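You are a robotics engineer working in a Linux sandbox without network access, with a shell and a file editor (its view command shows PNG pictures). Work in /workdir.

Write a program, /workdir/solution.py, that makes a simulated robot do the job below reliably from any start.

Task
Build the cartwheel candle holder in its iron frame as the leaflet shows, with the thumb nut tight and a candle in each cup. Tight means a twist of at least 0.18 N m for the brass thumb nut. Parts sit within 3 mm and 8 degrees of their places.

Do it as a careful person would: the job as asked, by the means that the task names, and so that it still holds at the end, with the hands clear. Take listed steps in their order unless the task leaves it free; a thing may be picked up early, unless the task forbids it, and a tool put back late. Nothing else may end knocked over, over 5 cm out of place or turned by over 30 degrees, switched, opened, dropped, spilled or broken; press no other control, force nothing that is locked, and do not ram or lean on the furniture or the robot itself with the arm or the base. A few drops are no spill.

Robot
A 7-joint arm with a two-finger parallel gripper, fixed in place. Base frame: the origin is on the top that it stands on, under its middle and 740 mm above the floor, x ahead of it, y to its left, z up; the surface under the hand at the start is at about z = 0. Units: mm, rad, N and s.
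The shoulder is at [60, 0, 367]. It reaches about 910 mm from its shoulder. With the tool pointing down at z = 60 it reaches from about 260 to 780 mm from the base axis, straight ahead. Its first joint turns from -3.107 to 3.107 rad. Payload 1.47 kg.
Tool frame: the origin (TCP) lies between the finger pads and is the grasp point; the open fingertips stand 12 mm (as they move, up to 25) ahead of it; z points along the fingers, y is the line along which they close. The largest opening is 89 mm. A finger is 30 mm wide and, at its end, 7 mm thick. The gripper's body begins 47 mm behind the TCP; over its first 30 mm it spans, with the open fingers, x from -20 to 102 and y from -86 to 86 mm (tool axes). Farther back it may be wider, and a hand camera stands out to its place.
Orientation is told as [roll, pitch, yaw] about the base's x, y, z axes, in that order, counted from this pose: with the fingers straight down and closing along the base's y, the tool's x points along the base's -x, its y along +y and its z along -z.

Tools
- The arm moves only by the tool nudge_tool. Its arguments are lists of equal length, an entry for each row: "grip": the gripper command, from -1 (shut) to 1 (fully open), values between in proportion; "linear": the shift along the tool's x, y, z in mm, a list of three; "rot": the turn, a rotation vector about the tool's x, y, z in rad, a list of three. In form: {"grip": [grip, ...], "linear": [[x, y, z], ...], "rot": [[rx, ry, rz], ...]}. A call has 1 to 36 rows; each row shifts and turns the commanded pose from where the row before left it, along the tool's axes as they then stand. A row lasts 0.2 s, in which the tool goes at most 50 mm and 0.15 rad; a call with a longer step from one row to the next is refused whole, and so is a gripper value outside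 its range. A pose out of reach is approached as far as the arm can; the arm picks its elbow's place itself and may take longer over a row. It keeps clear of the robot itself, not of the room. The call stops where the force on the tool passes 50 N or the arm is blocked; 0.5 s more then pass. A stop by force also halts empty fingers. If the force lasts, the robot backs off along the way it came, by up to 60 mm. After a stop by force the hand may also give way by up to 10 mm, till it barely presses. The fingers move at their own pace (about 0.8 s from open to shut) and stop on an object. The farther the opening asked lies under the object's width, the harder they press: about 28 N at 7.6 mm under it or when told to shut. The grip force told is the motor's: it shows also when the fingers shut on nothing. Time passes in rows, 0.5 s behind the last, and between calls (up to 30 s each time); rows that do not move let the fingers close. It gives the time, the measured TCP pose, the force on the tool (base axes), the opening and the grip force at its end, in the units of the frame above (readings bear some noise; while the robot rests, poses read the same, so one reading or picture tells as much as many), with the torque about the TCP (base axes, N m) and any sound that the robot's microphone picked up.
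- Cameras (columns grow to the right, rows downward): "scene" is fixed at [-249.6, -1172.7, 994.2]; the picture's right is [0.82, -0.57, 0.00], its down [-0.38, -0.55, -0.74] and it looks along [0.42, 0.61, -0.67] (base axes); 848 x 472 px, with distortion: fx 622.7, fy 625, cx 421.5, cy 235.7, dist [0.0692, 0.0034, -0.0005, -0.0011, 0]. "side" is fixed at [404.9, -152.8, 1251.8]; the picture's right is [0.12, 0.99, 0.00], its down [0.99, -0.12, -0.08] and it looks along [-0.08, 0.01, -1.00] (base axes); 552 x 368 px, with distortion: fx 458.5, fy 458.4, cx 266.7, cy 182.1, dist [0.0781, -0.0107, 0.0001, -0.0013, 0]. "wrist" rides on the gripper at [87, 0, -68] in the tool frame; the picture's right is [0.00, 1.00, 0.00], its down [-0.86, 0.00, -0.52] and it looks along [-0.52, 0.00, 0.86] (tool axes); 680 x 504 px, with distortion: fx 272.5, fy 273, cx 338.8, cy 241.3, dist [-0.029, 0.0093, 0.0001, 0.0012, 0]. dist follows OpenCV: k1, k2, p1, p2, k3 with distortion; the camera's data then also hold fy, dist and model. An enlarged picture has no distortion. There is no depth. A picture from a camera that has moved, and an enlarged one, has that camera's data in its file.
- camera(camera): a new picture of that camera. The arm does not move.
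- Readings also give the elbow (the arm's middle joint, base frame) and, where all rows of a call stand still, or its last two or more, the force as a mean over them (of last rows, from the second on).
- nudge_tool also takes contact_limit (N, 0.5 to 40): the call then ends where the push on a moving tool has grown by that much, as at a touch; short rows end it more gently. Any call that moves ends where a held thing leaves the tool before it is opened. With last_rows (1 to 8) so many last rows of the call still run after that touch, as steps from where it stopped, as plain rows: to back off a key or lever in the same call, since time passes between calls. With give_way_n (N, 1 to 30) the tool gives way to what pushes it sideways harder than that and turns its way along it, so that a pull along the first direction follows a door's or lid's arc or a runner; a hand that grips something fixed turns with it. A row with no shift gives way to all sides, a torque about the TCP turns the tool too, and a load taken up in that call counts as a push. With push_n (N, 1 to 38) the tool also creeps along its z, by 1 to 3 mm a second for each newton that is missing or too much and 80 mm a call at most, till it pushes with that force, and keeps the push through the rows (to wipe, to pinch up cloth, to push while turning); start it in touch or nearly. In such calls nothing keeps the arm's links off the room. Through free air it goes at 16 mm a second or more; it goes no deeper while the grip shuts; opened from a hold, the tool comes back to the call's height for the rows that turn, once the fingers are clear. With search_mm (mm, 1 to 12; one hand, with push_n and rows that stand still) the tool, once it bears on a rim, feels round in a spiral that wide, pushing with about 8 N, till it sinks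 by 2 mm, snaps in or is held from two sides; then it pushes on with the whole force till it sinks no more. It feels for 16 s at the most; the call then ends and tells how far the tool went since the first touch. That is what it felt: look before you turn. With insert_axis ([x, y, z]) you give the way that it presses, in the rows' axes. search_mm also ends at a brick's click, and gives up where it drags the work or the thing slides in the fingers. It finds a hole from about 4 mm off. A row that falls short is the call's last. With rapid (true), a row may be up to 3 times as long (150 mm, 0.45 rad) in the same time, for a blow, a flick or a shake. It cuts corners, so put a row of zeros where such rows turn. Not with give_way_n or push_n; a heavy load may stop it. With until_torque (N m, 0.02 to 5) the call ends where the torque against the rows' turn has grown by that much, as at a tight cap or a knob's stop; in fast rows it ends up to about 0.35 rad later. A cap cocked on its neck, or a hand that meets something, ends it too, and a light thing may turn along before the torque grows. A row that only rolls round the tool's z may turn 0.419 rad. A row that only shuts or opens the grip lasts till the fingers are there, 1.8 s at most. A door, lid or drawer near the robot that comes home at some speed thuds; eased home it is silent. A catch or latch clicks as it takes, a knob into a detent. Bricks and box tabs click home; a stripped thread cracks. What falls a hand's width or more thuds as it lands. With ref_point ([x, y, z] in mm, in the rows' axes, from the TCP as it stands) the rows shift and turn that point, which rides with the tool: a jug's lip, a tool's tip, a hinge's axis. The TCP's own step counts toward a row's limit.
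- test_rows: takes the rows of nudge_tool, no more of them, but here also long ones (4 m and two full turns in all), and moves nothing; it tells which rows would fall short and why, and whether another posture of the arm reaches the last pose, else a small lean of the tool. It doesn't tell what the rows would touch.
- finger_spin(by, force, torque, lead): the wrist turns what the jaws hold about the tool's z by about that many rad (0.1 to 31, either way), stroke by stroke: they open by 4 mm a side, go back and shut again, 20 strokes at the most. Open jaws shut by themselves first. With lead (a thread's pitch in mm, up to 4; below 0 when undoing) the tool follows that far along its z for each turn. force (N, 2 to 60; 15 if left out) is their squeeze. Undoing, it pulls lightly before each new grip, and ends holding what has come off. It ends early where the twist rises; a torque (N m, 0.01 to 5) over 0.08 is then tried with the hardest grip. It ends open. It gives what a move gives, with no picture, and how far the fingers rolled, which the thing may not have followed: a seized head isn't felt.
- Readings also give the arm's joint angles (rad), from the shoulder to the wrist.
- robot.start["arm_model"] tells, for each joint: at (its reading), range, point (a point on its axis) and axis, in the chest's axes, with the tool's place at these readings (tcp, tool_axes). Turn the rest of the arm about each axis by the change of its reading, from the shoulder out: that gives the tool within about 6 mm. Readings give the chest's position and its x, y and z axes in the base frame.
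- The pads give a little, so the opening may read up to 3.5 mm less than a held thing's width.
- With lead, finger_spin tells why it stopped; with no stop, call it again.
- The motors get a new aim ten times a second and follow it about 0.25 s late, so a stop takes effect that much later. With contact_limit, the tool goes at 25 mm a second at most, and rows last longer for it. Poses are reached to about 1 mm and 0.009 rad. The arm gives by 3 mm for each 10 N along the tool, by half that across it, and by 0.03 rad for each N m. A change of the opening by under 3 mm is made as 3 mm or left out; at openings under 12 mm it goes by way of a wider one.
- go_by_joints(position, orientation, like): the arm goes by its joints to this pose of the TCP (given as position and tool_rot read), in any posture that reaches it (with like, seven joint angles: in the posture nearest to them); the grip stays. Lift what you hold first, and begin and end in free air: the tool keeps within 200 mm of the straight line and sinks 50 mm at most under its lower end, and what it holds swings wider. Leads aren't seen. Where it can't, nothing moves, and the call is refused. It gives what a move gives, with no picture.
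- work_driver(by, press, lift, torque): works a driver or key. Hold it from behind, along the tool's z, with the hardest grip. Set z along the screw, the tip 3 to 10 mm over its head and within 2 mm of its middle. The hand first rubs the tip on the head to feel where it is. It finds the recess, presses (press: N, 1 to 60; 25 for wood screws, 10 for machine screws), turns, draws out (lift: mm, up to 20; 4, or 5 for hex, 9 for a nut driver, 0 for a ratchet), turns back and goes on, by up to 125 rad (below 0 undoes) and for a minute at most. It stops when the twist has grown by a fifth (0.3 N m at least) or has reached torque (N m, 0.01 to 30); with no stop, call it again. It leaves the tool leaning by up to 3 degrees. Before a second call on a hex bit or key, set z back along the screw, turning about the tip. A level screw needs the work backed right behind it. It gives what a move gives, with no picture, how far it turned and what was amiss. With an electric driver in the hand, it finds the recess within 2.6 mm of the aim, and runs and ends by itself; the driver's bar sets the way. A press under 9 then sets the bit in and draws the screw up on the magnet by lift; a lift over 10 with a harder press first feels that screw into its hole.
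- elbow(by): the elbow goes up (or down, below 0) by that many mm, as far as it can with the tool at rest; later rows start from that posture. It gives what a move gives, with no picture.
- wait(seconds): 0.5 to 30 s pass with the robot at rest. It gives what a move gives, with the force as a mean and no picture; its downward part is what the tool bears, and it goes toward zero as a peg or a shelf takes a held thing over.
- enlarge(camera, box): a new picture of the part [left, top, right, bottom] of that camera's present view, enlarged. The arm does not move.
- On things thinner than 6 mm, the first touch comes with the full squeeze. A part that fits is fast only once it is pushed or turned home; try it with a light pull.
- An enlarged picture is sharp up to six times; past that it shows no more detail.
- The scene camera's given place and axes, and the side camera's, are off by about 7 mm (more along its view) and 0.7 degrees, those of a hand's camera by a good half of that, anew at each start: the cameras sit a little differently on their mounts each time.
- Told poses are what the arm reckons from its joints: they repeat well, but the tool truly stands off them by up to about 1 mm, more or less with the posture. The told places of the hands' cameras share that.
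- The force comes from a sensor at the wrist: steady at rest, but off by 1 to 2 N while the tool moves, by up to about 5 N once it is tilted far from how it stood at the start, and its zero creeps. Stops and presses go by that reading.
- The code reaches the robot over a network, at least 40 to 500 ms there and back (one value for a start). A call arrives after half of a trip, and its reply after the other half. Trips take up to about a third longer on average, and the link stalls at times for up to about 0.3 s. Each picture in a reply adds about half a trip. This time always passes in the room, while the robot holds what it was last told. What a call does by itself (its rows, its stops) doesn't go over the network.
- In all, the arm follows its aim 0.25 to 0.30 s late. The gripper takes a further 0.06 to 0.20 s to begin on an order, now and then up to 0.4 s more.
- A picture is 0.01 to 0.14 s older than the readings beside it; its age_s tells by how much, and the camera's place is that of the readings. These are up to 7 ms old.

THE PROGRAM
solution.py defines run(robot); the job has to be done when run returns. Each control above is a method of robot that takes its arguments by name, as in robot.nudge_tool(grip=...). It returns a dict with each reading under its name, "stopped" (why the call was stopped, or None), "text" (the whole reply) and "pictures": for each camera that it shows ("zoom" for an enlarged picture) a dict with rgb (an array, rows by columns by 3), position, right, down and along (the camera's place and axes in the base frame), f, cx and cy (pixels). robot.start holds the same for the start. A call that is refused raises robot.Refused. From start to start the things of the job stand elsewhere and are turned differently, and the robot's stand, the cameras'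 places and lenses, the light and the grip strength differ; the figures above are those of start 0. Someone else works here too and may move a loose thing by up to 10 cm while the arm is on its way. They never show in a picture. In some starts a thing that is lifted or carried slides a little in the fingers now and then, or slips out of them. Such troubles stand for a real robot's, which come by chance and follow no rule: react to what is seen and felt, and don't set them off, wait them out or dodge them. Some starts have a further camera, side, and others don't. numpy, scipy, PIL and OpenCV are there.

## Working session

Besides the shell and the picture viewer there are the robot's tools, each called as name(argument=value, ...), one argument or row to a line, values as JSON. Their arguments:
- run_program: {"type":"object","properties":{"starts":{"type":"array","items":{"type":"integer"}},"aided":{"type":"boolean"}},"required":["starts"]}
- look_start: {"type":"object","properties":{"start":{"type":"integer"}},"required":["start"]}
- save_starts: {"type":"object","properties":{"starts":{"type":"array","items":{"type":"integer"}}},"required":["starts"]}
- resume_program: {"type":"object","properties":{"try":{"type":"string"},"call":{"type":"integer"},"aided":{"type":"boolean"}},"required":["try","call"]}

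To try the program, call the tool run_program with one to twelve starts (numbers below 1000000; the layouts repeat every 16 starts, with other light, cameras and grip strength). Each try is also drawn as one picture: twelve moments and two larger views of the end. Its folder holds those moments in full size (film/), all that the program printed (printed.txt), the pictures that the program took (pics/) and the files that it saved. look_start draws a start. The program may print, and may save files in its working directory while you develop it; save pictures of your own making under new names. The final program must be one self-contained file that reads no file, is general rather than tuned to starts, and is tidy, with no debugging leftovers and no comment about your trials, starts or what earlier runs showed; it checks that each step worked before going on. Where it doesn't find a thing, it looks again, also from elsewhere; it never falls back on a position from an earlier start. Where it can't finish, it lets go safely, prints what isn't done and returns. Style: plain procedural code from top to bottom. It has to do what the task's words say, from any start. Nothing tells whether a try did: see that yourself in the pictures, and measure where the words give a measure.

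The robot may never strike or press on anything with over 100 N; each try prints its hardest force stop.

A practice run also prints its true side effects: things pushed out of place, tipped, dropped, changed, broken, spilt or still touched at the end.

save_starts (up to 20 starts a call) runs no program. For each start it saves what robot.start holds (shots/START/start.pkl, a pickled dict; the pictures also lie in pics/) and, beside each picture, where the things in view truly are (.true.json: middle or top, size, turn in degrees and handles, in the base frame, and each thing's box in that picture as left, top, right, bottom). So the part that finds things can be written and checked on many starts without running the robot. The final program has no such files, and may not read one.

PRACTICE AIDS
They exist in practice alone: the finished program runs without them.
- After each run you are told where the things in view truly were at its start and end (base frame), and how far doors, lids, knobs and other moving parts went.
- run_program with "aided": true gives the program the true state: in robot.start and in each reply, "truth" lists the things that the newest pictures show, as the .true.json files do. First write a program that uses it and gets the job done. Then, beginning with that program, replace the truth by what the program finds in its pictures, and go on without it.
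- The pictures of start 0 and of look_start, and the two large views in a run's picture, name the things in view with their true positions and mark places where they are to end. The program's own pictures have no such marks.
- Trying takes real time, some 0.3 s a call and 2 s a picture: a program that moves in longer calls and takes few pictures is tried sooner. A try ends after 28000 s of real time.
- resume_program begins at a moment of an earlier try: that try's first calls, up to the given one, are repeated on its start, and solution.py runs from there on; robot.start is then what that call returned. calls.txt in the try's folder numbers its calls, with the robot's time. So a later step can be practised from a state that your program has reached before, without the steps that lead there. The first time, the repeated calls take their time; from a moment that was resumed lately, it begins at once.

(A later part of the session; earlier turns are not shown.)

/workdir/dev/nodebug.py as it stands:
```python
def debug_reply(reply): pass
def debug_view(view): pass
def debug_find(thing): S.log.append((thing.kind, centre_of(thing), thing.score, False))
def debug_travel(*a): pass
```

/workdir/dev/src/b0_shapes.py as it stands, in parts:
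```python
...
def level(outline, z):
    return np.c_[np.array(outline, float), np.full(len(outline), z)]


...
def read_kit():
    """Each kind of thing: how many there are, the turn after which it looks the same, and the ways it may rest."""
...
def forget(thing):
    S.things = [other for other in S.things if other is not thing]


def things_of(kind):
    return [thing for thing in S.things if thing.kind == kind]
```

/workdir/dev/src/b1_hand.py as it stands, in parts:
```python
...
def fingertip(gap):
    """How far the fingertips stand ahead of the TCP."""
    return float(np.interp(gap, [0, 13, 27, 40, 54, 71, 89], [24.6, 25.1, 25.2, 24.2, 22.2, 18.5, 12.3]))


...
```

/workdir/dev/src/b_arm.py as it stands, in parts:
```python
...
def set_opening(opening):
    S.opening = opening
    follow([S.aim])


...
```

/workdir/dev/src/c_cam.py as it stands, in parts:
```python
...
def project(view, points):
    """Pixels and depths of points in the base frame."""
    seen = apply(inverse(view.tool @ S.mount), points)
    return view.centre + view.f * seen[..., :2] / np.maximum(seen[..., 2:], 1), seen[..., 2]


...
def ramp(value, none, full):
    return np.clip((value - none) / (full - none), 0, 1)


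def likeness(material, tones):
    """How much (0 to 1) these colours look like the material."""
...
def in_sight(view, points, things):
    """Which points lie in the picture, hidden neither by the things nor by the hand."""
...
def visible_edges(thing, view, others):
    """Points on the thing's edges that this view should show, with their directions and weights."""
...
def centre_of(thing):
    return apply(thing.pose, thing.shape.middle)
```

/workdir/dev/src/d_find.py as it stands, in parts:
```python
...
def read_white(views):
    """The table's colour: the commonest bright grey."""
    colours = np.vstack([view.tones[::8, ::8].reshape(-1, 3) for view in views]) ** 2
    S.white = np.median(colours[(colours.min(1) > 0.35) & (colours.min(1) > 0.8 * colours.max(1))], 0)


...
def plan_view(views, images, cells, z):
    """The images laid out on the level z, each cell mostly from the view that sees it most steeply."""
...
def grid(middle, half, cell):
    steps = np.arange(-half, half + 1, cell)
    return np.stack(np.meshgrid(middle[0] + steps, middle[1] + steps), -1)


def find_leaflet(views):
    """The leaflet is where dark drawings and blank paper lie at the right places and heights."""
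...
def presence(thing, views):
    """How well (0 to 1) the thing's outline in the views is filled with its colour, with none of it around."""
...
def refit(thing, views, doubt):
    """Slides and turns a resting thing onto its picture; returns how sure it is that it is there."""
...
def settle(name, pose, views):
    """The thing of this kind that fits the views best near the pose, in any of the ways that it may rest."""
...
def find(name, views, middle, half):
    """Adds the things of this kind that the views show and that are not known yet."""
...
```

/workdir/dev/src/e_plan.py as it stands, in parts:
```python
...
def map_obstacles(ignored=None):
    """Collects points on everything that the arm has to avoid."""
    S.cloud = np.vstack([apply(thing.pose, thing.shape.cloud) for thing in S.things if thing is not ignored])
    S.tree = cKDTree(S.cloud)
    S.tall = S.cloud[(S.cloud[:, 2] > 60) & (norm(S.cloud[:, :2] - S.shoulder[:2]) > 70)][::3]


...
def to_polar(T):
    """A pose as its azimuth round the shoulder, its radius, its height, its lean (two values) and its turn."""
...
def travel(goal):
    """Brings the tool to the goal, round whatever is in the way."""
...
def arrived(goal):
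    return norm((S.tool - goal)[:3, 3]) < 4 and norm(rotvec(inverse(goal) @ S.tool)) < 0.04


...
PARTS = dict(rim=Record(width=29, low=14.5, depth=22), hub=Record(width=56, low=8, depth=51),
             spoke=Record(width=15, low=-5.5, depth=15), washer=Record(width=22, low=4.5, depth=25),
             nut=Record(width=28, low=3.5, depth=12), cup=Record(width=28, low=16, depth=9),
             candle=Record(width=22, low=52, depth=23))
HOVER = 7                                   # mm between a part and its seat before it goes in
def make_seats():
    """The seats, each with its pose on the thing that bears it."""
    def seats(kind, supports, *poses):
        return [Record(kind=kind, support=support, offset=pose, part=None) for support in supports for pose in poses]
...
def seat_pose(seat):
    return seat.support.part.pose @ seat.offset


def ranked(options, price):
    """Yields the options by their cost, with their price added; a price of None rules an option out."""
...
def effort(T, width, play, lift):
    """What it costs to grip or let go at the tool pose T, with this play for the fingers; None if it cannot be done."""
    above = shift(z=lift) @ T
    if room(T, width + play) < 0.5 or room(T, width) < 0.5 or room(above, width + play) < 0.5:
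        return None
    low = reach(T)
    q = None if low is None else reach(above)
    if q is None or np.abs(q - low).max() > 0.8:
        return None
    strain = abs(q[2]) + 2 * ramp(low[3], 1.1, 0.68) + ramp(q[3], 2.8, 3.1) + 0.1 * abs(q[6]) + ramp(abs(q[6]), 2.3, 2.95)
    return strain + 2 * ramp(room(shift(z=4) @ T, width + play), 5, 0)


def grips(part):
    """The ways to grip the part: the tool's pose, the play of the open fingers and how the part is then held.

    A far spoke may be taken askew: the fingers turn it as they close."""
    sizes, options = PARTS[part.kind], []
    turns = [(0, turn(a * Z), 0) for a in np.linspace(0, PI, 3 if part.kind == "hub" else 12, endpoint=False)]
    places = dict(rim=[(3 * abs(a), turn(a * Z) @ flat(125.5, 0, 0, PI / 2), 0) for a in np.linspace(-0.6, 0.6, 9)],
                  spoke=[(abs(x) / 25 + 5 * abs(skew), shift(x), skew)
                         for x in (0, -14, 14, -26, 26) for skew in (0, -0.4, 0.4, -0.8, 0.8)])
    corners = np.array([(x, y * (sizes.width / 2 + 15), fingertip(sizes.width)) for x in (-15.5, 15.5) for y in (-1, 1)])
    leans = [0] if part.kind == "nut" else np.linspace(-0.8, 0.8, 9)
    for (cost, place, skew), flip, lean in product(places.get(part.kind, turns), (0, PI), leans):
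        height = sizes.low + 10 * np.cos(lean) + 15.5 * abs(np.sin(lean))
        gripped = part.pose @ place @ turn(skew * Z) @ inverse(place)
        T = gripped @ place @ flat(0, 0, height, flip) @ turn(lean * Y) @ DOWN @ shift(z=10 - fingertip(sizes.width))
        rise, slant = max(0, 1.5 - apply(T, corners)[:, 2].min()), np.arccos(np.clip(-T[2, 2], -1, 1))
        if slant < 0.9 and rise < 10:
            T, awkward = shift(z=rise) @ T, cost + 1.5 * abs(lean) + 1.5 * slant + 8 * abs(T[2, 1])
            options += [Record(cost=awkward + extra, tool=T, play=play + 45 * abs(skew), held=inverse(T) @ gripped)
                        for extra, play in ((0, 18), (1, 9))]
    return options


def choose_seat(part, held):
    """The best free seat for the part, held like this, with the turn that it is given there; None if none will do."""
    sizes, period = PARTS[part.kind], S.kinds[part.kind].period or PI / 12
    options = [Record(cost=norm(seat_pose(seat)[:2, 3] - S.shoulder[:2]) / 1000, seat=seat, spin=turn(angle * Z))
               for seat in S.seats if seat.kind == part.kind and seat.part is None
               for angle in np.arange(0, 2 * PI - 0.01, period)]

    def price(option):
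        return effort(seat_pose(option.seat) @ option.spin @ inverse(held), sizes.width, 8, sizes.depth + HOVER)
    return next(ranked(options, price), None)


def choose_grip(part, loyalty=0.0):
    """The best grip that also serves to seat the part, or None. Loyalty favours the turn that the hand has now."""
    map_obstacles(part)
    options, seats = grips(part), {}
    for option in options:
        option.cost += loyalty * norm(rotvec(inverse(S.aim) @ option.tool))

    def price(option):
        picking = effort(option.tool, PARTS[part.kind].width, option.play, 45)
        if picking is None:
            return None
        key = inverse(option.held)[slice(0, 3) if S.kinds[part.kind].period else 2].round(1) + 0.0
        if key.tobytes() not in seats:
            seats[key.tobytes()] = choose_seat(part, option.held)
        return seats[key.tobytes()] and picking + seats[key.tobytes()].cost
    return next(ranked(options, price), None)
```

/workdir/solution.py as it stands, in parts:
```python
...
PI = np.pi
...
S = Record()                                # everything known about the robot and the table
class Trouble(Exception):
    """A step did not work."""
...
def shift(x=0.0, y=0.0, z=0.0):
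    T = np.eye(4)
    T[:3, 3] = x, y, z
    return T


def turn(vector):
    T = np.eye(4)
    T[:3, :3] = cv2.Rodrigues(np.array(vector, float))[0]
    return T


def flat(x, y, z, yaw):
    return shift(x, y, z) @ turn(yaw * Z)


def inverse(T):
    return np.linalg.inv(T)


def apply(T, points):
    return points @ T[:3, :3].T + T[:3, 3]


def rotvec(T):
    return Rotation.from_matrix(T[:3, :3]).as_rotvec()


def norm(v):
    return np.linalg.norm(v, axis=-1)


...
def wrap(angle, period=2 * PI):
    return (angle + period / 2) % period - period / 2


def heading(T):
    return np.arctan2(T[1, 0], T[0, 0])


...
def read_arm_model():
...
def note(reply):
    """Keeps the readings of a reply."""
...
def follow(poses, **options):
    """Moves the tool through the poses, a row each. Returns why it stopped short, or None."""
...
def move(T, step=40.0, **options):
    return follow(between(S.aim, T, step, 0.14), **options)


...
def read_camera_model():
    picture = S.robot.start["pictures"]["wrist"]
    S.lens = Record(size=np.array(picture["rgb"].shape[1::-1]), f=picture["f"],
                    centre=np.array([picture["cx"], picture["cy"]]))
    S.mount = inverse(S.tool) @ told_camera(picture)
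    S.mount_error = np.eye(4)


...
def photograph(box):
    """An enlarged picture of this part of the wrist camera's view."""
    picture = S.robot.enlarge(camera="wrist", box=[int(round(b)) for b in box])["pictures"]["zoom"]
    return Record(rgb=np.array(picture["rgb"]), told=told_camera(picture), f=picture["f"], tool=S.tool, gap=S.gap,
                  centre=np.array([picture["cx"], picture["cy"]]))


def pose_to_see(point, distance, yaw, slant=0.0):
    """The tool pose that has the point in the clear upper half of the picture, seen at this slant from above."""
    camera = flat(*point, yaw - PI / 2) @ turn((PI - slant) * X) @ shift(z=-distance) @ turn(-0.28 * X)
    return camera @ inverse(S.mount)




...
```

```bash
cd /workdir && python3 - <<'E'
p='/workdir/dev/src/e_plan.py'; s=open(p).read()
s=s.replace("strain = abs(q[2]) + 2 * ramp(low[3], 1.1, 0.68) + ramp(q[3], 2.8, 3.1) +","strain = 0.7 * abs(q[2]) + 1.5 * ramp(low[3], 1.0, 0.68) + 0.3 * ramp(q[3], 2.9, 3.1) +")
s=s.replace('''    leans = [0] if part.kind == "nut" else np.linspace(-0.8, 0.8, 9)
    for (cost, place, skew), flip, lean in product(places.get(part.kind, turns), (0, PI), leans):''','''    for (cost, place, skew), flip, lean in product(places.get(part.kind, turns), (0, PI), np.linspace(-1.2, 1.2, 13)):''')
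s=s.replace("cost + 1.5 * abs(lean) + 1.5 * slant +","cost + 2 * abs(lean) + 2 * slant +")
a=s.index('def choose_seat'); b=s.index('def choose_grip')
s=s[:a]+'''def choose_seat(part, held):
    """The best free seat for the part, held like this, with the turn that it is given there; None if none will do."""
    sizes, period = PARTS[part.kind], S.kinds[part.kind].period or PI / 12
    if held[2, 2] > (-0.99 if part.kind == "nut" else -0.6):
        return None
    options = [Record(cost=norm(seat_pose(seat)[:2, 3] - S.shoulder[:2]) / 1000, seat=seat, spin=turn(angle * Z))
               for seat in S.seats if seat.kind == part.kind and seat.part is None
               for angle in np.arange(0, 2 * PI - 0.01, period)]

    def price(option):
        return effort(seat_pose(option.seat) @ option.spin @ inverse(held), sizes.width, 8, sizes.depth + HOVER)
    return next(ranked(options, price), None)


def choose_spot(part, held, pose):
    """A pose on the bare table, within easy reach, in which the held part can be put down as it lay in this pose."""
    middle, lowest = apply(pose, part.shape.middle), apply(pose, part.shape.cloud)[:, 2].min()
    spots = S.bare[S.tree.query(level(S.bare, 10))[0] > part.shape.radius + 50]
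    costs = np.abs(norm(spots - S.shoulder[:2]) - 450) / 50 + norm(spots - middle[:2]) / 200
    options = [Record(cost=costs[n], pose=flat(*spots[n], -lowest, yaw) @ shift(*-middle[:2]) @ pose)
               for n in np.argsort(costs)[:60:6] for yaw in np.arange(0, 2 * PI, PI / 6)]
    return next(ranked(options, lambda option: effort(option.pose @ inverse(held), PARTS[part.kind].width, 18, 45)), None)


'''+s[b:]
s=s.replace('''    """The best grip that also serves to seat the part, or None. Loyalty favours the turn that the hand has now."""''','''    """The best grip, if possible one that serves to seat the part. Loyalty favours the turn that the hand has now."""''')
s=s.replace("        return seats[key.tobytes()] and picking + seats[key.tobytes()].cost\n","        return picking + (seats[key.tobytes()].cost if seats[key.tobytes()] else 7)\n")
open(p,'w').write(s)
E
cat > dev/src/f_work.py <<'E'
# ---------------------------------------------------------------- looking round

def look_from_above(point, reach, yaws, slant=0.0):
    """A picture of the point and all around it, from the first of these sides that the hand can get to."""
    for yaw in yaws:
        try:
            travel(pose_to_see(point, reach, yaw, slant))
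        except Trouble:
            continue
        return [photograph(point, 0.55 * reach)]
    return []


def azimuth_of(point):
    return np.arctan2(point[1] - S.shoulder[1], point[0] - S.shoulder[0])


def survey(offset=0.0):
    """Pictures of the whole table, taken from well above everything."""
    views = []
    for azimuth in np.radians(np.arange(-85, 126, 30)) + offset:
        views += look_from_above(apply(flat(*S.shoulder[:2], 0, azimuth), 490 * X), 590, [azimuth + PI / 2, azimuth + 1])
    return views


def look_at_frame():
    middle = things_of("frame")[0].pose[:3, 3] + 20 * Z
    sides = azimuth_of(middle) + np.array([2.2, 0.8, -0.8, -2.2])
    return [view for yaw in sides for view in look_from_above(middle, 340, [yaw, yaw + 0.3, yaw - 0.3], 0.2)]


def learn_table():
    """Finds everything on the table. The frame, seen from several sides, tells how the camera sits on the hand."""
    move(shift(z=max(0, 420 - S.aim[2, 3])) @ S.aim)
    for offset in (0, 0.25, -0.2):
        views = survey(offset)
        read_white(views)
        find("frame", views, S.shoulder, 880)
        if things_of("frame"):
            break
    else:
        raise Trouble("the iron frame is not to be seen")
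    frame, leaflet = things_of("frame")[0], find_leaflet(views)
    S.things.append(leaflet)
    close = look_at_frame()
    fit(frame, close, [6, 6, 0, 0, 0, 0.03], mount_spread=[3, 3, 6, 0.007, 0.007, 0.007])
    fit(frame, close, [2, 2, 0, 0, 0, 0.01], mount_spread=[2, 2, 4, 0.005, 0.005, 0.005])
    fit(frame, close + views, [1, 1, 0, 0, 0, 0.005], mount_spread=[2, 2, 2, 0.005, 0.005, 0.005])
    fit(leaflet, views, [6, 6, 0, 0, 0, 0.02])
    for name in S.kinds:
        find(name, views, S.shoulder, 880)
    cells = grid(S.shoulder, 640, 10)
    table = plan_view(views, [likeness("table", view.tones).astype(np.float32) for view in views], cells, 0)
    S.bare = cells[cv2.blur(table, (15, 15)) > 0.9]
    debug_things(views)  #dbg


def loose(name):
    return [thing for thing in things_of(name) if thing.seat is None and thing is not S.load]


def review(views):
    """Brings the loose things in these views up to date. What has left its place is looked for nearby."""
    for name in list(S.kinds)[1:]:
        for thing in loose(name):
            points = apply(thing.pose, thing.shape.cloud[::1 + len(thing.shape.cloud) // 60])
            others = [other for other in S.things if other is not thing and other.kind != "block"]
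            if max(in_sight(view, points, others).mean() for view in views) > 0.8 and refit(thing, views, 2.5) < 0.45:
                debug_say("gone", thing.kind, centre_of(thing), thing.score)  #dbg
                forget(thing)
                S.last_seen[name] = centre_of(thing)
        if name in S.last_seen:
            find(name, views, S.last_seen[name], 180)


def search(name):
    """Looks for missing things of a kind: where one was seen last, then all over the table."""
    if name in S.last_seen:
        spot = S.last_seen[name] * [1, 1, 0]
        sides = azimuth_of(spot) + np.array([[1.2, 2, 0.4], [-1.2, -2, -0.4]])
        views = [view for yaws in sides for view in look_from_above(spot, 480, yaws, 0.1)]
        if views:
            review(views)
            find(name, views, spot, 330)
    if len(things_of(name)) < S.kinds[name].count:
        views = survey(S.dice.uniform(-0.25, 0.25))
        review(views)
        for other in S.kinds:
            find(other, views, S.shoulder, 880)


# ---------------------------------------------------------------- picking up

def outline_of(thing):
    return apply(thing.pose, thing.shape.cloud[::20])


def hover_over(part, height, loyalty):
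    """Brings the open hand over the part and returns the grip that it is set for."""
    grip = choose_grip(part, loyalty)
    if grip is None:
        raise Trouble(f"the hand cannot get at the {part.kind}")
    debug_say("grip", part.kind, centre_of(part), "cost", grip.cost, "play", grip.play, to_polar(grip.tool)[3:])  #dbg
    S.opening = min(88.8, PARTS[part.kind].width + grip.play)
    travel(shift(z=height) @ grip.tool)
    return grip


def pick(part):
    """Looks at the part twice on the way down, grips it and lifts it clear."""
    sizes = PARTS[part.kind]
    hover_over(part, 105, 0)
    views = [photograph(centre_of(part), 170)]
    debug_fit("far0", part, views)  #dbg
    review(views)
    if part.kind == "cup" and any(part is thing for thing in S.things):
        forget(part)
        part = max(part, settle("cup", part.pose, views), key=lambda thing: thing.score)
        S.things.append(part)
    if not any(part is thing for thing in S.things):
        raise Trouble(f"the {part.kind} is no longer where it was")
    debug_fit("far", part, views)  #dbg
    grip, planned = hover_over(part, 45, 1.0), part.pose
    views.append(photograph(outline_of(part), 12))
    if refit(part, views[1:], 2) < 0.45:
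        raise Trouble(f"the {part.kind} is no longer where it was")
    debug_fit("near", part, views[1:])  #dbg
    tool = part.pose @ inverse(planned) @ grip.tool
    move(shift(z=40) @ tool)
    if move(tool, 5, contact_limit=7) and S.tool[2, 3] > tool[2, 3] + 2:
        raise Trouble(f"the hand met something on its way down to the {part.kind}")
    held = inverse(S.tool) @ tool @ grip.held
    held[1, 3] = grip.held[1, 3]
    set_opening(max(0, sizes.width - 10))
    debug_say("gap", S.gap, "off", (S.tool - tool)[:3, 3])  #dbg
    if not -4.5 < S.gap - sizes.width < 3:
        raise Trouble(f"the fingers did not close well on the {part.kind}")
    S.load, S.held, S.lay = part, held, S.tool @ held
    if move(shift(z=max(20, S.lay[2, 3] + 15) if part.kind != "candle" else 30) @ S.aim, 8):
        raise Trouble(f"the {part.kind} did not come up with the hand")


def holding():
    return S.load is not None and S.gap > PARTS[S.load.kind].width - 6.5


def look_at_load(views):
    """Finds how the part sits between the fingers."""
    part = S.load
    part.pose = views[0].tool @ S.held
    pinch = views[0].tool @ shift(z=fingertip(S.gap) - 10)
    fit(part, views, [1.5, 0.4, 1.5, 0.006, 0.04, 0.006], about=pinch, others=[])
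    share = fit(part, views, [0.6, 0.3, 0.6, 0.006, 0.015, 0.006], about=pinch, others=[])
    debug_held(views, pinch, share)  #dbg
    S.held = inverse(views[0].tool) @ part.pose
    return share


# ---------------------------------------------------------------- putting in

def locate_frame(views):
    """Finds the frame anew; what is seated in it goes along."""
    frame = things_of("frame")[0]
    before = frame.pose
    frame.pose = flat(*before[:2, 3], 0, heading(before))
    share = fit(frame, views, [1.5, 1.5, 0.7, 0.002, 0.002, 0.006])
    for thing in S.things:
        if thing.seat:
            thing.pose = frame.pose @ inverse(before) @ thing.pose
    debug_say("frame", share, (frame.pose - before)[:3, 3], 1000 * rotvec(frame.pose @ inverse(before)))  #dbg
    return share


def nearest_turn(pose, period, part_pose):
    """The pose, turned about its own axis by as many periods as bring it nearest to the part's pose."""
    angle = heading(inverse(pose) @ part_pose)
    return pose @ turn((angle - (wrap(angle, period) if period else 0)) * Z)


def aim_at(seat):
    """Looks at the held part and its seat, and returns the tool pose that has it seated."""
    part = S.load
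    part.pose = S.tool @ S.held
    goal = Record(shape=part.shape, pose=seat_pose(seat))
    views = [photograph(centre_of(part), 400)]
    if part.kind != "rim":
        views.append(photograph(np.vstack([outline_of(part), outline_of(goal)]), 10))
    look_at_load(views[::-1])
    locate_frame(views)
    support = seat.support.part
    if support.seat:
        before = support.pose  #dbg
        fit(support, views, [0.5, 0.5, 0.3, 0.003, 0.003, 0.004 * bool(S.kinds[support.kind].period)])
        debug_say("support", (support.pose - before)[:3, 3], 1000 * rotvec(support.pose @ inverse(before)))  #dbg
    debug_fit("hover", part, views)  #dbg
    return nearest_turn(seat_pose(seat), S.kinds[part.kind].period, part.pose) @ inverse(S.held)


def push_home(goal):
    """Lowers the held part into its seat; where it catches, it feels its way in. Returns whether it got there."""
    stopped = move(shift(z=-2.5) @ goal, 2.5, contact_limit=7)
    debug_say("down", stopped, (S.tool - goal)[:3, 3], S.force)  #dbg
    if S.tool[2, 3] > goal[2, 3] + 1.5 and holding():
        follow([S.aim] * 3, push_n=14, search_mm=2.5, insert_axis=(-S.tool[2, :3]).tolist())
        S.aim = S.tool
        debug_say("felt", (S.tool - goal)[:3, 3], S.force)  #dbg
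    return S.tool[2, 3] < goal[2, 3] + 2.5


def screw_down(goal):
    """Sets the nut on the stud and turns it till it is tight."""
    move(shift(z=6) @ goal, 1.5, contact_limit=3)
    debug_say("nut down", (S.tool - goal)[:3, 3], S.force)  #dbg
    for _ in range(5):
        reply = note(S.robot.finger_spin(by=31, force=20, torque=0.3, lead=1.25))
        S.aim = S.tool
        debug_say("spin", (S.tool - goal)[:3, 3], reply["stopped"], reply["text"])  #dbg
        if S.tool[2, 3] < goal[2, 3] + 1.5 and reply["stopped"]:
            return True
    return False


def let_go(play, height):
    """Opens the fingers and draws the hand up."""
    part, S.load = S.load, None
    set_opening(min(88.8, PARTS[part.kind].width + play))
    move(shift(z=15) @ S.aim, 8)
    move(shift(z=height - 15) @ S.aim, 25)


def is_seated(part, seat, views):
    """Fits the part to the views and tells whether it is in the seat."""
    period = S.kinds[part.kind].period
    spread = [1.5, 1.5, 1.5, 0.03, 0.03, 0.02 * bool(period)]
    share = fit(part, views, spread)
    goal = nearest_turn(seat_pose(seat), period, part.pose)
    off, tilt = norm(centre_of(part) - apply(goal, part.shape.middle)), norm(rotvec(inverse(goal) @ part.pose))
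    debug_say("seated?", share, presence(part, views), centre_of(part) - apply(goal, part.shape.middle), tilt)  #dbg
    debug_fit("seated", part, views)  #dbg
    return share > 0.25 and off < 2.5 and tilt < 0.1


def put_in(choice):
    """Carries the held part to the chosen seat, puts it in, lets go and checks it."""
    part, seat = S.load, choice.seat
    lift = shift(z=PARTS[part.kind].depth + HOVER)
    travel(lift @ seat_pose(seat) @ choice.spin @ inverse(S.held))
    for _ in range(4):
        if not holding():
            raise Trouble(f"the {part.kind} slipped out of the fingers")
        goal = aim_at(seat)
        astray = norm((lift @ goal - S.aim)[:3, 3]) + 100 * norm(rotvec(inverse(goal) @ S.aim))
        move(lift @ goal)
        debug_say("astray", astray, "left", (S.tool - lift @ goal)[:3, 3], 1000 * rotvec(S.tool @ inverse(goal)))  #dbg
        if astray > 8:
            continue
        if screw_down(goal) if part.kind == "nut" else push_home(goal):
            break
        move(lift @ goal, 8)
    else:
        raise Trouble(f"the {part.kind} does not go into its seat")
    part.pose = nearest_turn(seat_pose(seat), S.kinds[part.kind].period, S.tool @ S.held)
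    let_go(9, 65)
    views = [photograph(outline_of(part), 40)]
    locate_frame(views)
    if not is_seated(part, seat, views):
        raise Trouble(f"the {part.kind} does not sit right")
    part.seat, seat.part = seat, part
    part.pose = nearest_turn(seat_pose(seat), S.kinds[part.kind].period, part.pose)


def put_aside():
    """Puts the held part down on the table, where it can be gripped better."""
    part = S.load
    map_obstacles(part)
    spot = choose_spot(part, S.held, S.lay)
    if spot is None:
        raise Trouble(f"there is no room to put the {part.kind} down")
    travel(shift(z=25) @ spot.pose @ inverse(S.held))
    move(shift(z=-30) @ S.aim, 2, contact_limit=3)
    part.pose = spot.pose
    let_go(18, 65)


# ---------------------------------------------------------------- the job

def next_step(name):
    """Brings one part of this kind a step nearer to its seat."""
    if S.load is None:
        if len(things_of(name)) < S.kinds[name].count:
            search(name)
        parts = sorted(loose(name), key=lambda part: -norm(centre_of(part)[:2] - S.shoulder[:2]))
        if not parts:
            raise Trouble(f"a {name} is not to be seen")
        pick(parts[S.failures % len(parts)])
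    map_obstacles(S.load)
    choice = choose_seat(S.load, S.held) if S.failures % 3 < 2 else None
    if choice:
        put_in(choice)
    else:
        put_aside()


def recover():
    """Gets the hand clear after a step that did not work."""
    if S.load is not None and not holding():
        S.last_seen[S.load.kind] = S.tool[:3, 3]
        forget(S.load)
        S.load = None
    if S.load is None and S.gap > S.opening + 2:
        set_opening(min(88.8, S.gap + 10))
    move(shift(z=np.clip(110 - S.aim[2, 3], 0, 50)) @ S.aim, 10)


def run(robot):
    S.robot, S.dice, S.load, S.last_seen, S.whim, S.failures = robot, np.random.default_rng(0), None, {}, 0, 0
    note(robot.start)
    S.aim, S.opening = S.tool, 88.8
    read_arm_model()
    read_camera_model()
    read_kit()
    learn_table()
    make_seats()
    while S.failures < 6:
        empty = [seat for seat in S.seats if seat.part is None]
        if not empty:
            break
        try:
            next_step(empty[0].kind)
            S.failures *= sum(seat.part is None for seat in S.seats) == len(empty)
        except Trouble as trouble:
            print(f"Trying again, because {trouble}.")
            S.failures += 1
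            recover()
        S.whim = 0.5 * S.failures
    print("Not seated:", [seat.kind for seat in S.seats if seat.part is None])
E
cat > dev/debug.py <<'E'


# ---------------------------------------------------------------- development only
import pickle, time
np.set_printoptions(precision=2, suppress=True, linewidth=200)
D = Record(n=0, t=0, calls=0, log=open("log.txt", "w"), fits=0)


def debug_say(*words):
    print("%6.1f c%d p%d cpu%d" % (D.t, D.calls, D.n, time.process_time()), *[np.round(w, 2) if isinstance(w, float) else w for w in words], file=D.log, flush=True)


def print(*words, _print=print, **options):
    _print(*words, **options)
    if not options:
        debug_say("PRINT", *words)


def debug_reply(reply):
    D.t = reply["time_s"]
    D.calls += 1
    if reply["stopped"]:
        debug_say("   stopped:", reply["stopped"])
    if "sound" in reply["text"] or "heard" in reply["text"]:
        debug_say("   text:", [l for l in reply["text"].split("\n") if "sound" in l or "heard" in l])


def debug_view(view):
    D.n += 1
    D.calls += 1
    view.number = D.n
    state = [(t.kind, t.pose, bool(t.seat)) for t in S.things]
    pickle.dump(dict(call=D.calls, f=view.f, centre=view.centre, tool=view.tool, gap=view.gap, mount=S.mount, white=getattr(S, "white", None), things=state,
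                     load=S.load and S.load.kind, held=getattr(S, "held", None), jpg=cv2.imencode(".png", view.rgb)[1]), open("v%03d.pkl" % D.n, "wb"))
    if norm((view.tool - S.tool)[:3, 3]) > 0.4:
        debug_say("   view off", (view.tool - S.tool)[:3, 3])


def debug_find(thing):
    if thing.score > 0.35:
        debug_say("   find", thing.kind, centre_of(thing), thing.score, "tilt", np.arccos(np.clip(thing.pose[2, 2], -1, 1)))


def debug_travel(goal, q, way, stopped):
    if not arrived(goal) or np.abs(q - S.joints).max() > 0.5:
        debug_say("   travel", len(way), "to", goal[:3, 3], "off", (S.tool - goal)[:3, 3], norm(rotvec(inverse(goal) @ S.tool)), "q", q, "is", S.joints)


def debug_overlay(view, things):
    im = (255 * (view.rgb[:, :, ::-1] / 255.) ** 0.7).astype(np.uint8).copy()
    for t in things:
        if t.kind != "stand":
            P = visible_edges(t, view, [o for o in S.things if o is not t])[0]
            for u in project(view, P)[0]:
                cv2.circle(im, (int(round(u[0] * 16)), int(round(u[1] * 16))), 12, (0, 255, 0), -1, cv2.LINE_AA, 4)
    return im


def debug_things(views):
    debug_say("mount", (inverse(S.told_mount) @ S.mount)[:3, 3], 1000 * rotvec(inverse(S.told_mount) @ S.mount), "white", S.white)
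    debug_say("things", {k: len(things_of(k)) for k in S.kinds})


def debug_fit(label, part, views):
    debug_say("   fit", label, part.kind, centre_of(part), "yaw", heading(part.pose), "score", part.score, "p", views[-1].number)
    if label != "far0":
        for view in views:
            pickle.dump([(t.kind, t.pose, bool(t.seat)) for t in S.things], open("f%03d_%s_%s.pkl" % (view.number, label, part.kind), "wb"))


def debug_held(views, pinch, share):
    change = inverse(pinch) @ S.load.pose @ inverse(views[0].tool @ S.held) @ pinch
    debug_say("held", share, change[:3, 3], 1000 * rotvec(change), "gap", S.gap)
E
cat > dev/build.py <<'E'
"""build.py [dev] [extra.py ...]: joins dev/src into solution.py; without 'dev' the debugging lines are left out."""
import sys,glob
args=sys.argv[1:]; dev='dev' in args
text=''.join(open(f).read() for f in sorted(glob.glob('/workdir/dev/src/*.py')))
if dev: text+=open('/workdir/dev/debug.py').read()
else: text=''.join(l for l in text.splitlines(True) if '#dbg' not in l)
for f in args:
    if f!='dev': text+='\n\n'+open(f).read()
open('/workdir/solution.py','w').write(text.rstrip()+'\n')
compile(text,'solution.py','exec'); print(len(text.splitlines()),'lines')
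E
cat >> dev/nodebug.py <<'E'
def debug_say(*a): pass
def debug_fit(*a): pass
def debug_held(*a): pass
def debug_things(*a): pass
E
python3 dev/build.py dev; python3 -m pyflakes solution.py 2>/dev/null | head
```

```text
1413 lines
```

run_program(
  starts=[0],
)

```text
start 0: the program ran to its end; ended at 504 s after 197 calls; force stops 0; side effects: none; picture: runs/010_start0/film.png
truly, at the start (base frame, mm): iron wheel frame middle [327.0, -168.0, 32.0], turned -5.0 degrees; curved rim piece middle [345.0, 56.0, 13.0], turned 91.0 degrees; brass candle cup middle [560.0, -526.0, 18.0], turned 137.0 degrees; beeswax candle middle [430.0, -385.0, 56.0], turned -90.0 degrees; curved rim piece middle [300.0, 132.0, 13.0], turned 90.0 degrees; brass candle cup middle [287.0, -672.0, 18.0], turned -83.0 degrees; beeswax candle middle [430.0, -465.0, 56.0], turned -90.0 degrees; curved rim piece middle [301.0, 239.0, 13.0], turned 98.0 degrees; brass candle cup middle [507.0, -435.0, 18.0], turned -172.0 degrees; beeswax candle middle [430.0, -545.0, 56.0], turned -90.0 degrees; slotted wheel hub middle [316.0, 417.0, 13.0], turned -12.0 degrees; wheel spoke middle [230.0, -355.0, 8.0], turned 0.0 degrees; wheel spoke middle [216.0, -412.0, 8.0], turned 163.0 degrees; wheel spoke middle [456.0, -648.0, 8.0], turned 76.0 degrees; wheel spoke middle [263.0, -497.0, 8.0], turned -26.0 degrees; wheel spoke middle [76.0, -484.0, 8.0], turned -142.0 degrees
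truly, at the end (base frame, mm): iron wheel frame middle [326.0, -169.0, 32.0], turned -6.0 degrees; curved rim piece middle [284.0, -79.0, 26.0], turned 115.0 degrees; brass candle cup middle [560.0, -526.0, 18.0], turned 137.0 degrees; beeswax candle middle [430.0, -385.0, 56.0], turned -90.0 degrees; curved rim piece middle [267.0, -250.0, 26.0], turned -126.0 degrees; brass candle cup middle [287.0, -672.0, 18.0], turned -83.0 degrees; beeswax candle middle [430.0, -465.0, 56.0], turned -90.0 degrees; curved rim piece middle [425.0, -178.0, 26.0], turned -5.0 degrees; brass candle cup middle [507.0, -435.0, 18.0], turned -172.0 degrees; beeswax candle middle [430.0, -545.0, 56.0], turned -90.0 degrees; slotted wheel hub middle [325.0, -169.0, 26.0], turned -66.0 degrees; wheel spoke middle [230.0, -355.0, 8.0], turned 0.0 degrees; wheel spoke middle [216.0, -412.0, 8.0], turned 163.0 degrees; wheel spoke middle [456.0, -648.0, 8.0], turned 76.0 degrees; wheel spoke middle [263.0, -497.0, 8.0], turned -26.0 degrees; wheel spoke middle [76.0, -484.0, 8.0], turned -142.0 degrees
Trying again, because the hub does not sit right.
Trying again, because the hub is no longer where it was.
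Trying again, because a hub is not to be seen.
Trying again, because a hub is not to be seen.
Trying again, because a hub is not to be seen.
Trying again, because a hub is not to be seen.
Not seated: ['hub', 'spoke', 'spoke', 'spoke', 'spoke', 'spoke', 'spoke', 'washer', 'nut', 'cup', 'cup', 'cup', 'candle', 'candle', 'candle']
```

```bash
cd /workdir && ls runs/010_start0 | head -8; grep -v "find" runs/010_start0/log.txt | cut -c1-220 | head -90
```

```text
calls.txt
f013_far_rim.pkl
f014_near_rim.pkl
f015_hover_rim.pkl
f016_seated_rim.pkl
f017_far_rim.pkl
f018_near_rim.pkl
f019_hover_rim.pkl
   8.4 c3 p0 cpu0    travel 29 to [  36.42 -494.69  502.44] off [-1.02  1.09  0.26] 0.01 q [-1.75  0.15  0.    1.37  0.26  1.69 -1.82] is [ 0.3  -0.55 -1.57  1.38 -0.3   1.7  -1.42]
   8.4 c4 p1 cpu0    view off [-0.9  -0.95 -0.25]
  11.8 c5 p1 cpu0    travel 12 to [ 286.86 -440.17  502.44] off [-1.36 -0.13  0.76] 0.0 q [-1.23  0.15  0.    1.37  0.26  1.69 -1.82] is [ 0.84 -0.56 -1.57  1.37 -0.3   1.71 -1.42]
  11.8 c6 p2 cpu0    view off [-0.43 -1.25 -0.46]
  15.2 c7 p2 cpu0    travel 12 to [ 476.49 -267.73  502.44] off [-0.49  0.13  0.76] 0.01 q [-0.7   0.15  0.    1.37  0.26  1.69 -1.82] is [ 1.36 -0.55 -1.58  1.37 -0.29  1.7  -1.42]
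  15.2 c8 p3 cpu0    view off [-0.17 -1.47 -0.36]
  18.6 c9 p3 cpu0    travel 12 to [554.49 -23.58 502.44] off [-0.39 -0.72  0.46] 0.01 q [-0.18  0.15  0.    1.37  0.26  1.69 -1.82] is [ 1.89 -0.55 -1.58  1.37 -0.29  1.71 -1.42]
  18.6 c10 p4 cpu0    view off [ 0.32 -0.9  -0.3 ]
  22.2 c11 p4 cpu0    travel 12 to [499.97 226.86 502.44] off [ 1.13 -0.56  0.56] 0.01 q [ 0.34  0.15  0.    1.37  0.26  1.69 -1.82] is [ 2.42 -0.55 -1.59  1.36 -0.3   1.71 -1.42]
  22.2 c12 p5 cpu1    view off [ 0.38 -0.4  -0.38]
  25.6 c13 p5 cpu1    travel 12 to [327.53 416.49 502.44] off [1.37 0.01 0.26] 0.0 q [ 0.87  0.15  0.    1.37  0.26  1.69 -1.82] is [ 2.94 -0.55 -1.59  1.36 -0.29  1.71 -1.42]
  25.6 c14 p6 cpu1    view off [ 0.65 -0.3  -0.26]
  31.2 c15 p6 cpu2    travel 14 to [ 76.38 457.71 502.44] off [ 1.82 -0.11 -0.14] 0.0 q [ 1.4  -0.13  0.    1.72  0.25  1.47 -1.27] is [ 2.67 -0.32 -1.05  1.73 -0.05  1.44 -1.03]
  31.2 c16 p7 cpu2    view off [ 0.35 -0.43 -0.11]
  51.3 c20 p8 cpu10    travel 38 to [ 335.56 -177.36  280.62] off [ 0.04 -1.04  0.98] 0.01 q [-0.6  -0.4  -0.    2.56  0.06  1.02 -2.3 ] is [ 0.78 -1.14 -1.11  2.48 -0.9   1.48 -1.48]
  51.3 c21 p9 cpu10    view off [ 0.26 -0.78 -0.28]
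  55.5 c22 p9 cpu10    travel 16 to [ 319.17 -167.03  280.62] off [ 0.83 -0.87  0.68] 0.0 q [-0.6  -0.55 -0.    2.69  0.06  0.96 -0.9 ] is [ 0.46 -0.95 -0.94  2.63 -0.74  1.23 -0.23]
  55.5 c23 p10 cpu10    view off [-0.74 -1.18 -0.34]
  60.2 c24 p10 cpu10    travel 18 to [ 329.35 -148.01  280.62] off [ 0.65 -0.89  0.68] 0.01 q [-0.47 -0.55  0.    2.7  -0.06  0.96  0.9 ] is [ 0.19 -0.67 -0.61  2.67 -0.49  1.06  1.25]
  60.2 c25 p11 cpu10    view off [-1.09 -0.52 -0.13]
  64.4 c27 p12 cpu10    view off [-0.33  0.3  -0.09]
  64.4 c27 p12 cpu38 mount [1.92 3.84 0.63] [-5.98 -3.66 -3.57] white [0.54 0.53 0.56]
  64.4 c27 p12 cpu38 things {'frame': 1, 'block': 1, 'rim': 3, 'hub': 1, 'spoke': 6, 'candle': 3, 'nut': 1, 'cup': 3, 'washer': 1}
  64.4 c27 p12 cpu38 grip rim [301.91 238.94  13.  ] cost 0.51 play 18 [ 0.  -0.  -0.7]
 103.0 c30 p13 cpu38    view off [-0.97 -1.19 -0.35]
 103.0 c30 p13 cpu38    fit far0 rim [301.91 238.94  13.  ] yaw 1.7 score 0.81 p 13
 103.0 c30 p13 cpu39    fit far rim [300.78 238.27  13.  ] yaw 1.71 score 0.88 p 13
 103.0 c30 p13 cpu39 grip rim [300.78 238.27  13.  ] cost 0.51 play 18 [ 0.  -0.  -0.7]
 104.9 c32 p14 cpu39    view off [-0.91 -1.28 -0.04]
 104.9 c32 p14 cpu39    fit near rim [300.68 237.85  13.  ] yaw 1.71 score 0.89 p 14
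 109.6 c35 p14 cpu39 gap 28.1 off [ 0.37 -1.56  0.45]
 116.5 c37 p14 cpu39    travel 22 to [ 452.08 -178.53   81.  ] off [ 1.12 -0.87  0.8 ] 0.01 q [-0.43  0.38 -0.    2.39 -0.    0.37  1.23] is [ 0.16  0.45 -0.52  2.36  0.53  0.43  0.83]
 116.5 c38 p15 cpu39    view off [-1.05  0.08  0.12]
 116.5 c38 p15 cpu39 held 0.92 [ 1.08 -1.   -0.24] [ 6.13  4.83 -2.84] gap 28.1
 116.5 c38 p15 cpu40 frame 0.74 [-2.03  0.25 -0.32] [ 0.82 -1.05 -1.76]
 116.5 c38 p15 cpu40    fit hover rim [ 427.7  -178.66   54.89] yaw -0.07 score 0.89 p 15
 117.6 c39 p15 cpu40 astray 4.04 left [ 1.04 -1.54  1.13] [-6.88 -1.59 -0.07]
 121.2 c40 p15 cpu40    stopped: stopped in row 13: the force on the tool changed by as much as was asked; the commanded pose now lies on the row's line, as far along as the tool got
 121.2 c40 p15 cpu40 down stopped in row 13: the force on the tool changed by as much as was asked; the commanded pose now lies on the row's line, as far along as the tool got [ 1.14 -1.44  1.63] [-0.4  0.5  0.3]
 138.5 c41 p15 cpu40 felt [ 2.24 -0.34 -1.47] [-4.2  2.3 10.6]
 142.4 c45 p16 cpu40    view off [-0.9  -0.51 -0.04]
 142.4 c45 p16 cpu40 frame 0.66 [ 0.43 -1.06  0.4 ] [-1.23 -0.1  -0.68]
 142.4 c45 p16 cpu40 seated? 0.92 0.37 [0.91 0.64 1.03] 0.01
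 142.4 c45 p16 cpu40    fit seated rim [ 425.81 -176.63   26.23] yaw -0.07 score 0.89 p 16
 142.4 c45 p16 cpu41 grip rim [344.75  55.88  13.  ] cost 1.48 play 18 [ 0.05  0.19 -0.26]
 148.3 c46 p16 cpu41    travel 16 to [347.24  81.57 147.13] off [-4.84 -3.07 -4.53] 0.02 q [ 0.25 -0.06  0.    2.68  0.07  0.72  0.18] is [ 0.52 -0.06 -0.27  2.7   0.03  0.7   0.18]
 150.3 c49 p17 cpu41    view off [-0.8  -1.14 -0.06]
 150.3 c49 p17 cpu41    fit far0 rim [344.75  55.88  13.  ] yaw 1.59 score 0.75 p 17
 150.3 c49 p17 cpu41    fit far rim [343.74  54.96  13.  ] yaw 1.59 score 0.86 p 17
 150.3 c49 p17 cpu42 grip rim [343.74  54.96  13.  ] cost 1.31 play 18 [ 0.05  0.19 -0.26]
 152.5 c51 p18 cpu42    view off [-0.42 -1.38 -0.11]
 152.5 c51 p18 cpu42    fit near rim [343.87  54.72  13.  ] yaw 1.59 score 0.87 p 18
 157.0 c54 p18 cpu42 gap 28.1 off [ 0.5  -0.4  -0.03]
 162.5 c57 p19 cpu42    view off [-0.55 -1.31 -0.29]
 162.5 c57 p19 cpu42 held 0.93 [ 0.77 -1.17 -0.43] [6.24 4.82 0.63] gap 28.1
 162.5 c57 p19 cpu42 frame 0.71 [ 0.4  -0.72 -0.18] [ 1.66 -0.47  1.03]
 162.5 c57 p19 cpu42    fit hover rim [281.9  -77.89  53.73] yaw 2.0 score 0.87 p 19
 163.7 c58 p19 cpu42 astray 2.84 left [-0.21  0.39 -0.39] [-0.74  5.37  3.73]
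 166.4 c59 p19 cpu42    stopped: stopped in row 11: the force on the tool changed by as much as was asked; the commanded pose now lies on the row's line, as far along as the tool got
 166.4 c59 p19 cpu42 down stopped in row 11: the force on the tool changed by as much as was asked; the commanded pose now lies on the row's line, as far along as the tool got [0.19 0.59 8.91] [ 0.   1.7 -0.6]
 169.6 c60 p19 cpu42    stopped: stopped in row 3: it sank and bears again, or is held from two sides; the commanded pose is now the measured one
 169.6 c60 p19 cpu42 felt [-0.31  1.29  0.11] [0.3 0.1 0.4]
 172.7 c64 p20 cpu42    view off [-0.43 -1.82 -0.09]
 172.7 c64 p20 cpu42 frame 0.69 [ 0.01 -0.    0.1 ] [ 0.22 -0.16 -0.6 ]
 172.7 c64 p20 cpu43 seated? 0.9 0.49 [-0.2   0.17  1.55] 0.01
 172.7 c64 p20 cpu43    fit seated rim [282.83 -78.54  26.6 ] yaw 2.01 score 0.87 p 20
 172.7 c64 p20 cpu43 grip rim [299.28 130.67  13.  ] cost 1.01 play 18 [ 0.   -0.    2.56]
 183.0 c67 p21 cpu43    fit far0 rim [299.28 130.67  13.  ] yaw 1.57 score 0.81 p 21
 183.0 c67 p21 cpu44    fit far rim [300.06 131.53  13.  ] yaw 1.57 score 0.89 p 21
 183.0 c67 p21 cpu44 grip rim [300.06 131.53  13.  ] cost 1.01 play 18 [ 0.   -0.    2.56]
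 185.1 c69 p22 cpu44    fit near rim [299.99 131.55  13.  ] yaw 1.57 score 0.89 p 22
 189.6 c72 p22 cpu44 gap 28.1 off [ 0.32  0.61 -0.25]
 203.9 c75 p22 cpu45    travel 29 to [ 253.08 -272.6    80.02] off [0.02 0.   0.08] 0.0 q [-0.95  0.2   0.    2.72  0.03  0.23 -0.37] is [-0.31  0.24 -0.54  2.7   0.52  0.26 -0.73]
 203.9 c76 p23 cpu45    view off [-1.09 -0.74 -0.39]
 203.9 c76 p23 cpu45 held 0.92 [ 0.21  1.   -0.47] [-3.47  4.55 -1.07] gap 28.1
 203.9 c76 p23 cpu45 frame 0.69 [-0.36  1.8  -0.29] [-1.43  1.88  1.03]
 203.9 c76 p23 cpu45    fit hover rim [ 266.74 -253.31   53.85] yaw -2.18 score 0.89 p 23
 205.1 c77 p23 cpu45 astray 3.26 left [0.16 0.24 0.04] [-6.11 -6.29  1.88]
 208.4 c78 p23 cpu45    stopped: stopped in row 13: the force on the tool changed by as much as was asked; the commanded pose now lies on the row's line, as far along as the tool got
 208.4 c78 p23 cpu45 down stopped in row 13: the force on the tool changed by as much as was asked; the commanded pose now lies on the row's line, as far along as the tool got [0.46 0.34 1.54] [-0.1  0.7  1.4]
 216.4 c79 p23 cpu45    stopped: stopped in row 3: it sank and bears again, or is held from two sides; the commanded pose is now the measured one
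 216.4 c79 p23 cpu45 felt [-2.94 -0.76  0.44] [0.1 0.2 0.9]
 219.7 c83 p24 cpu45    view off [-1.22 -1.06 -0.21]
 219.7 c83 p24 cpu45 frame 0.66 [-0.98 -1.77  0.57] [ -0.62   0.52 -11.54]
 219.7 c83 p24 cpu45 seated? 0.92 0.37 [-1.14 -0.29  1.18] 0.02
 219.7 c83 p24 cpu45    fit seated rim [ 264.89 -251.16   26.55] yaw -2.2 score 0.89 p 24
 219.7 c83 p24 cpu47 grip hub [315.71 415.05  13.  ] cost 0.89 play 18 [ 0.   -0.    0.34]
 229.4 c85 p25 cpu47    view off [-0.1  -0.93 -0.19]
 229.4 c85 p25 cpu47    fit far0 hub [315.71 415.05  13.  ] yaw 0.31 score 0.78 p 25
 229.4 c85 p25 cpu47    fit far hub [316.23 415.3   13.  ] yaw 0.31 score 0.82 p 25
```

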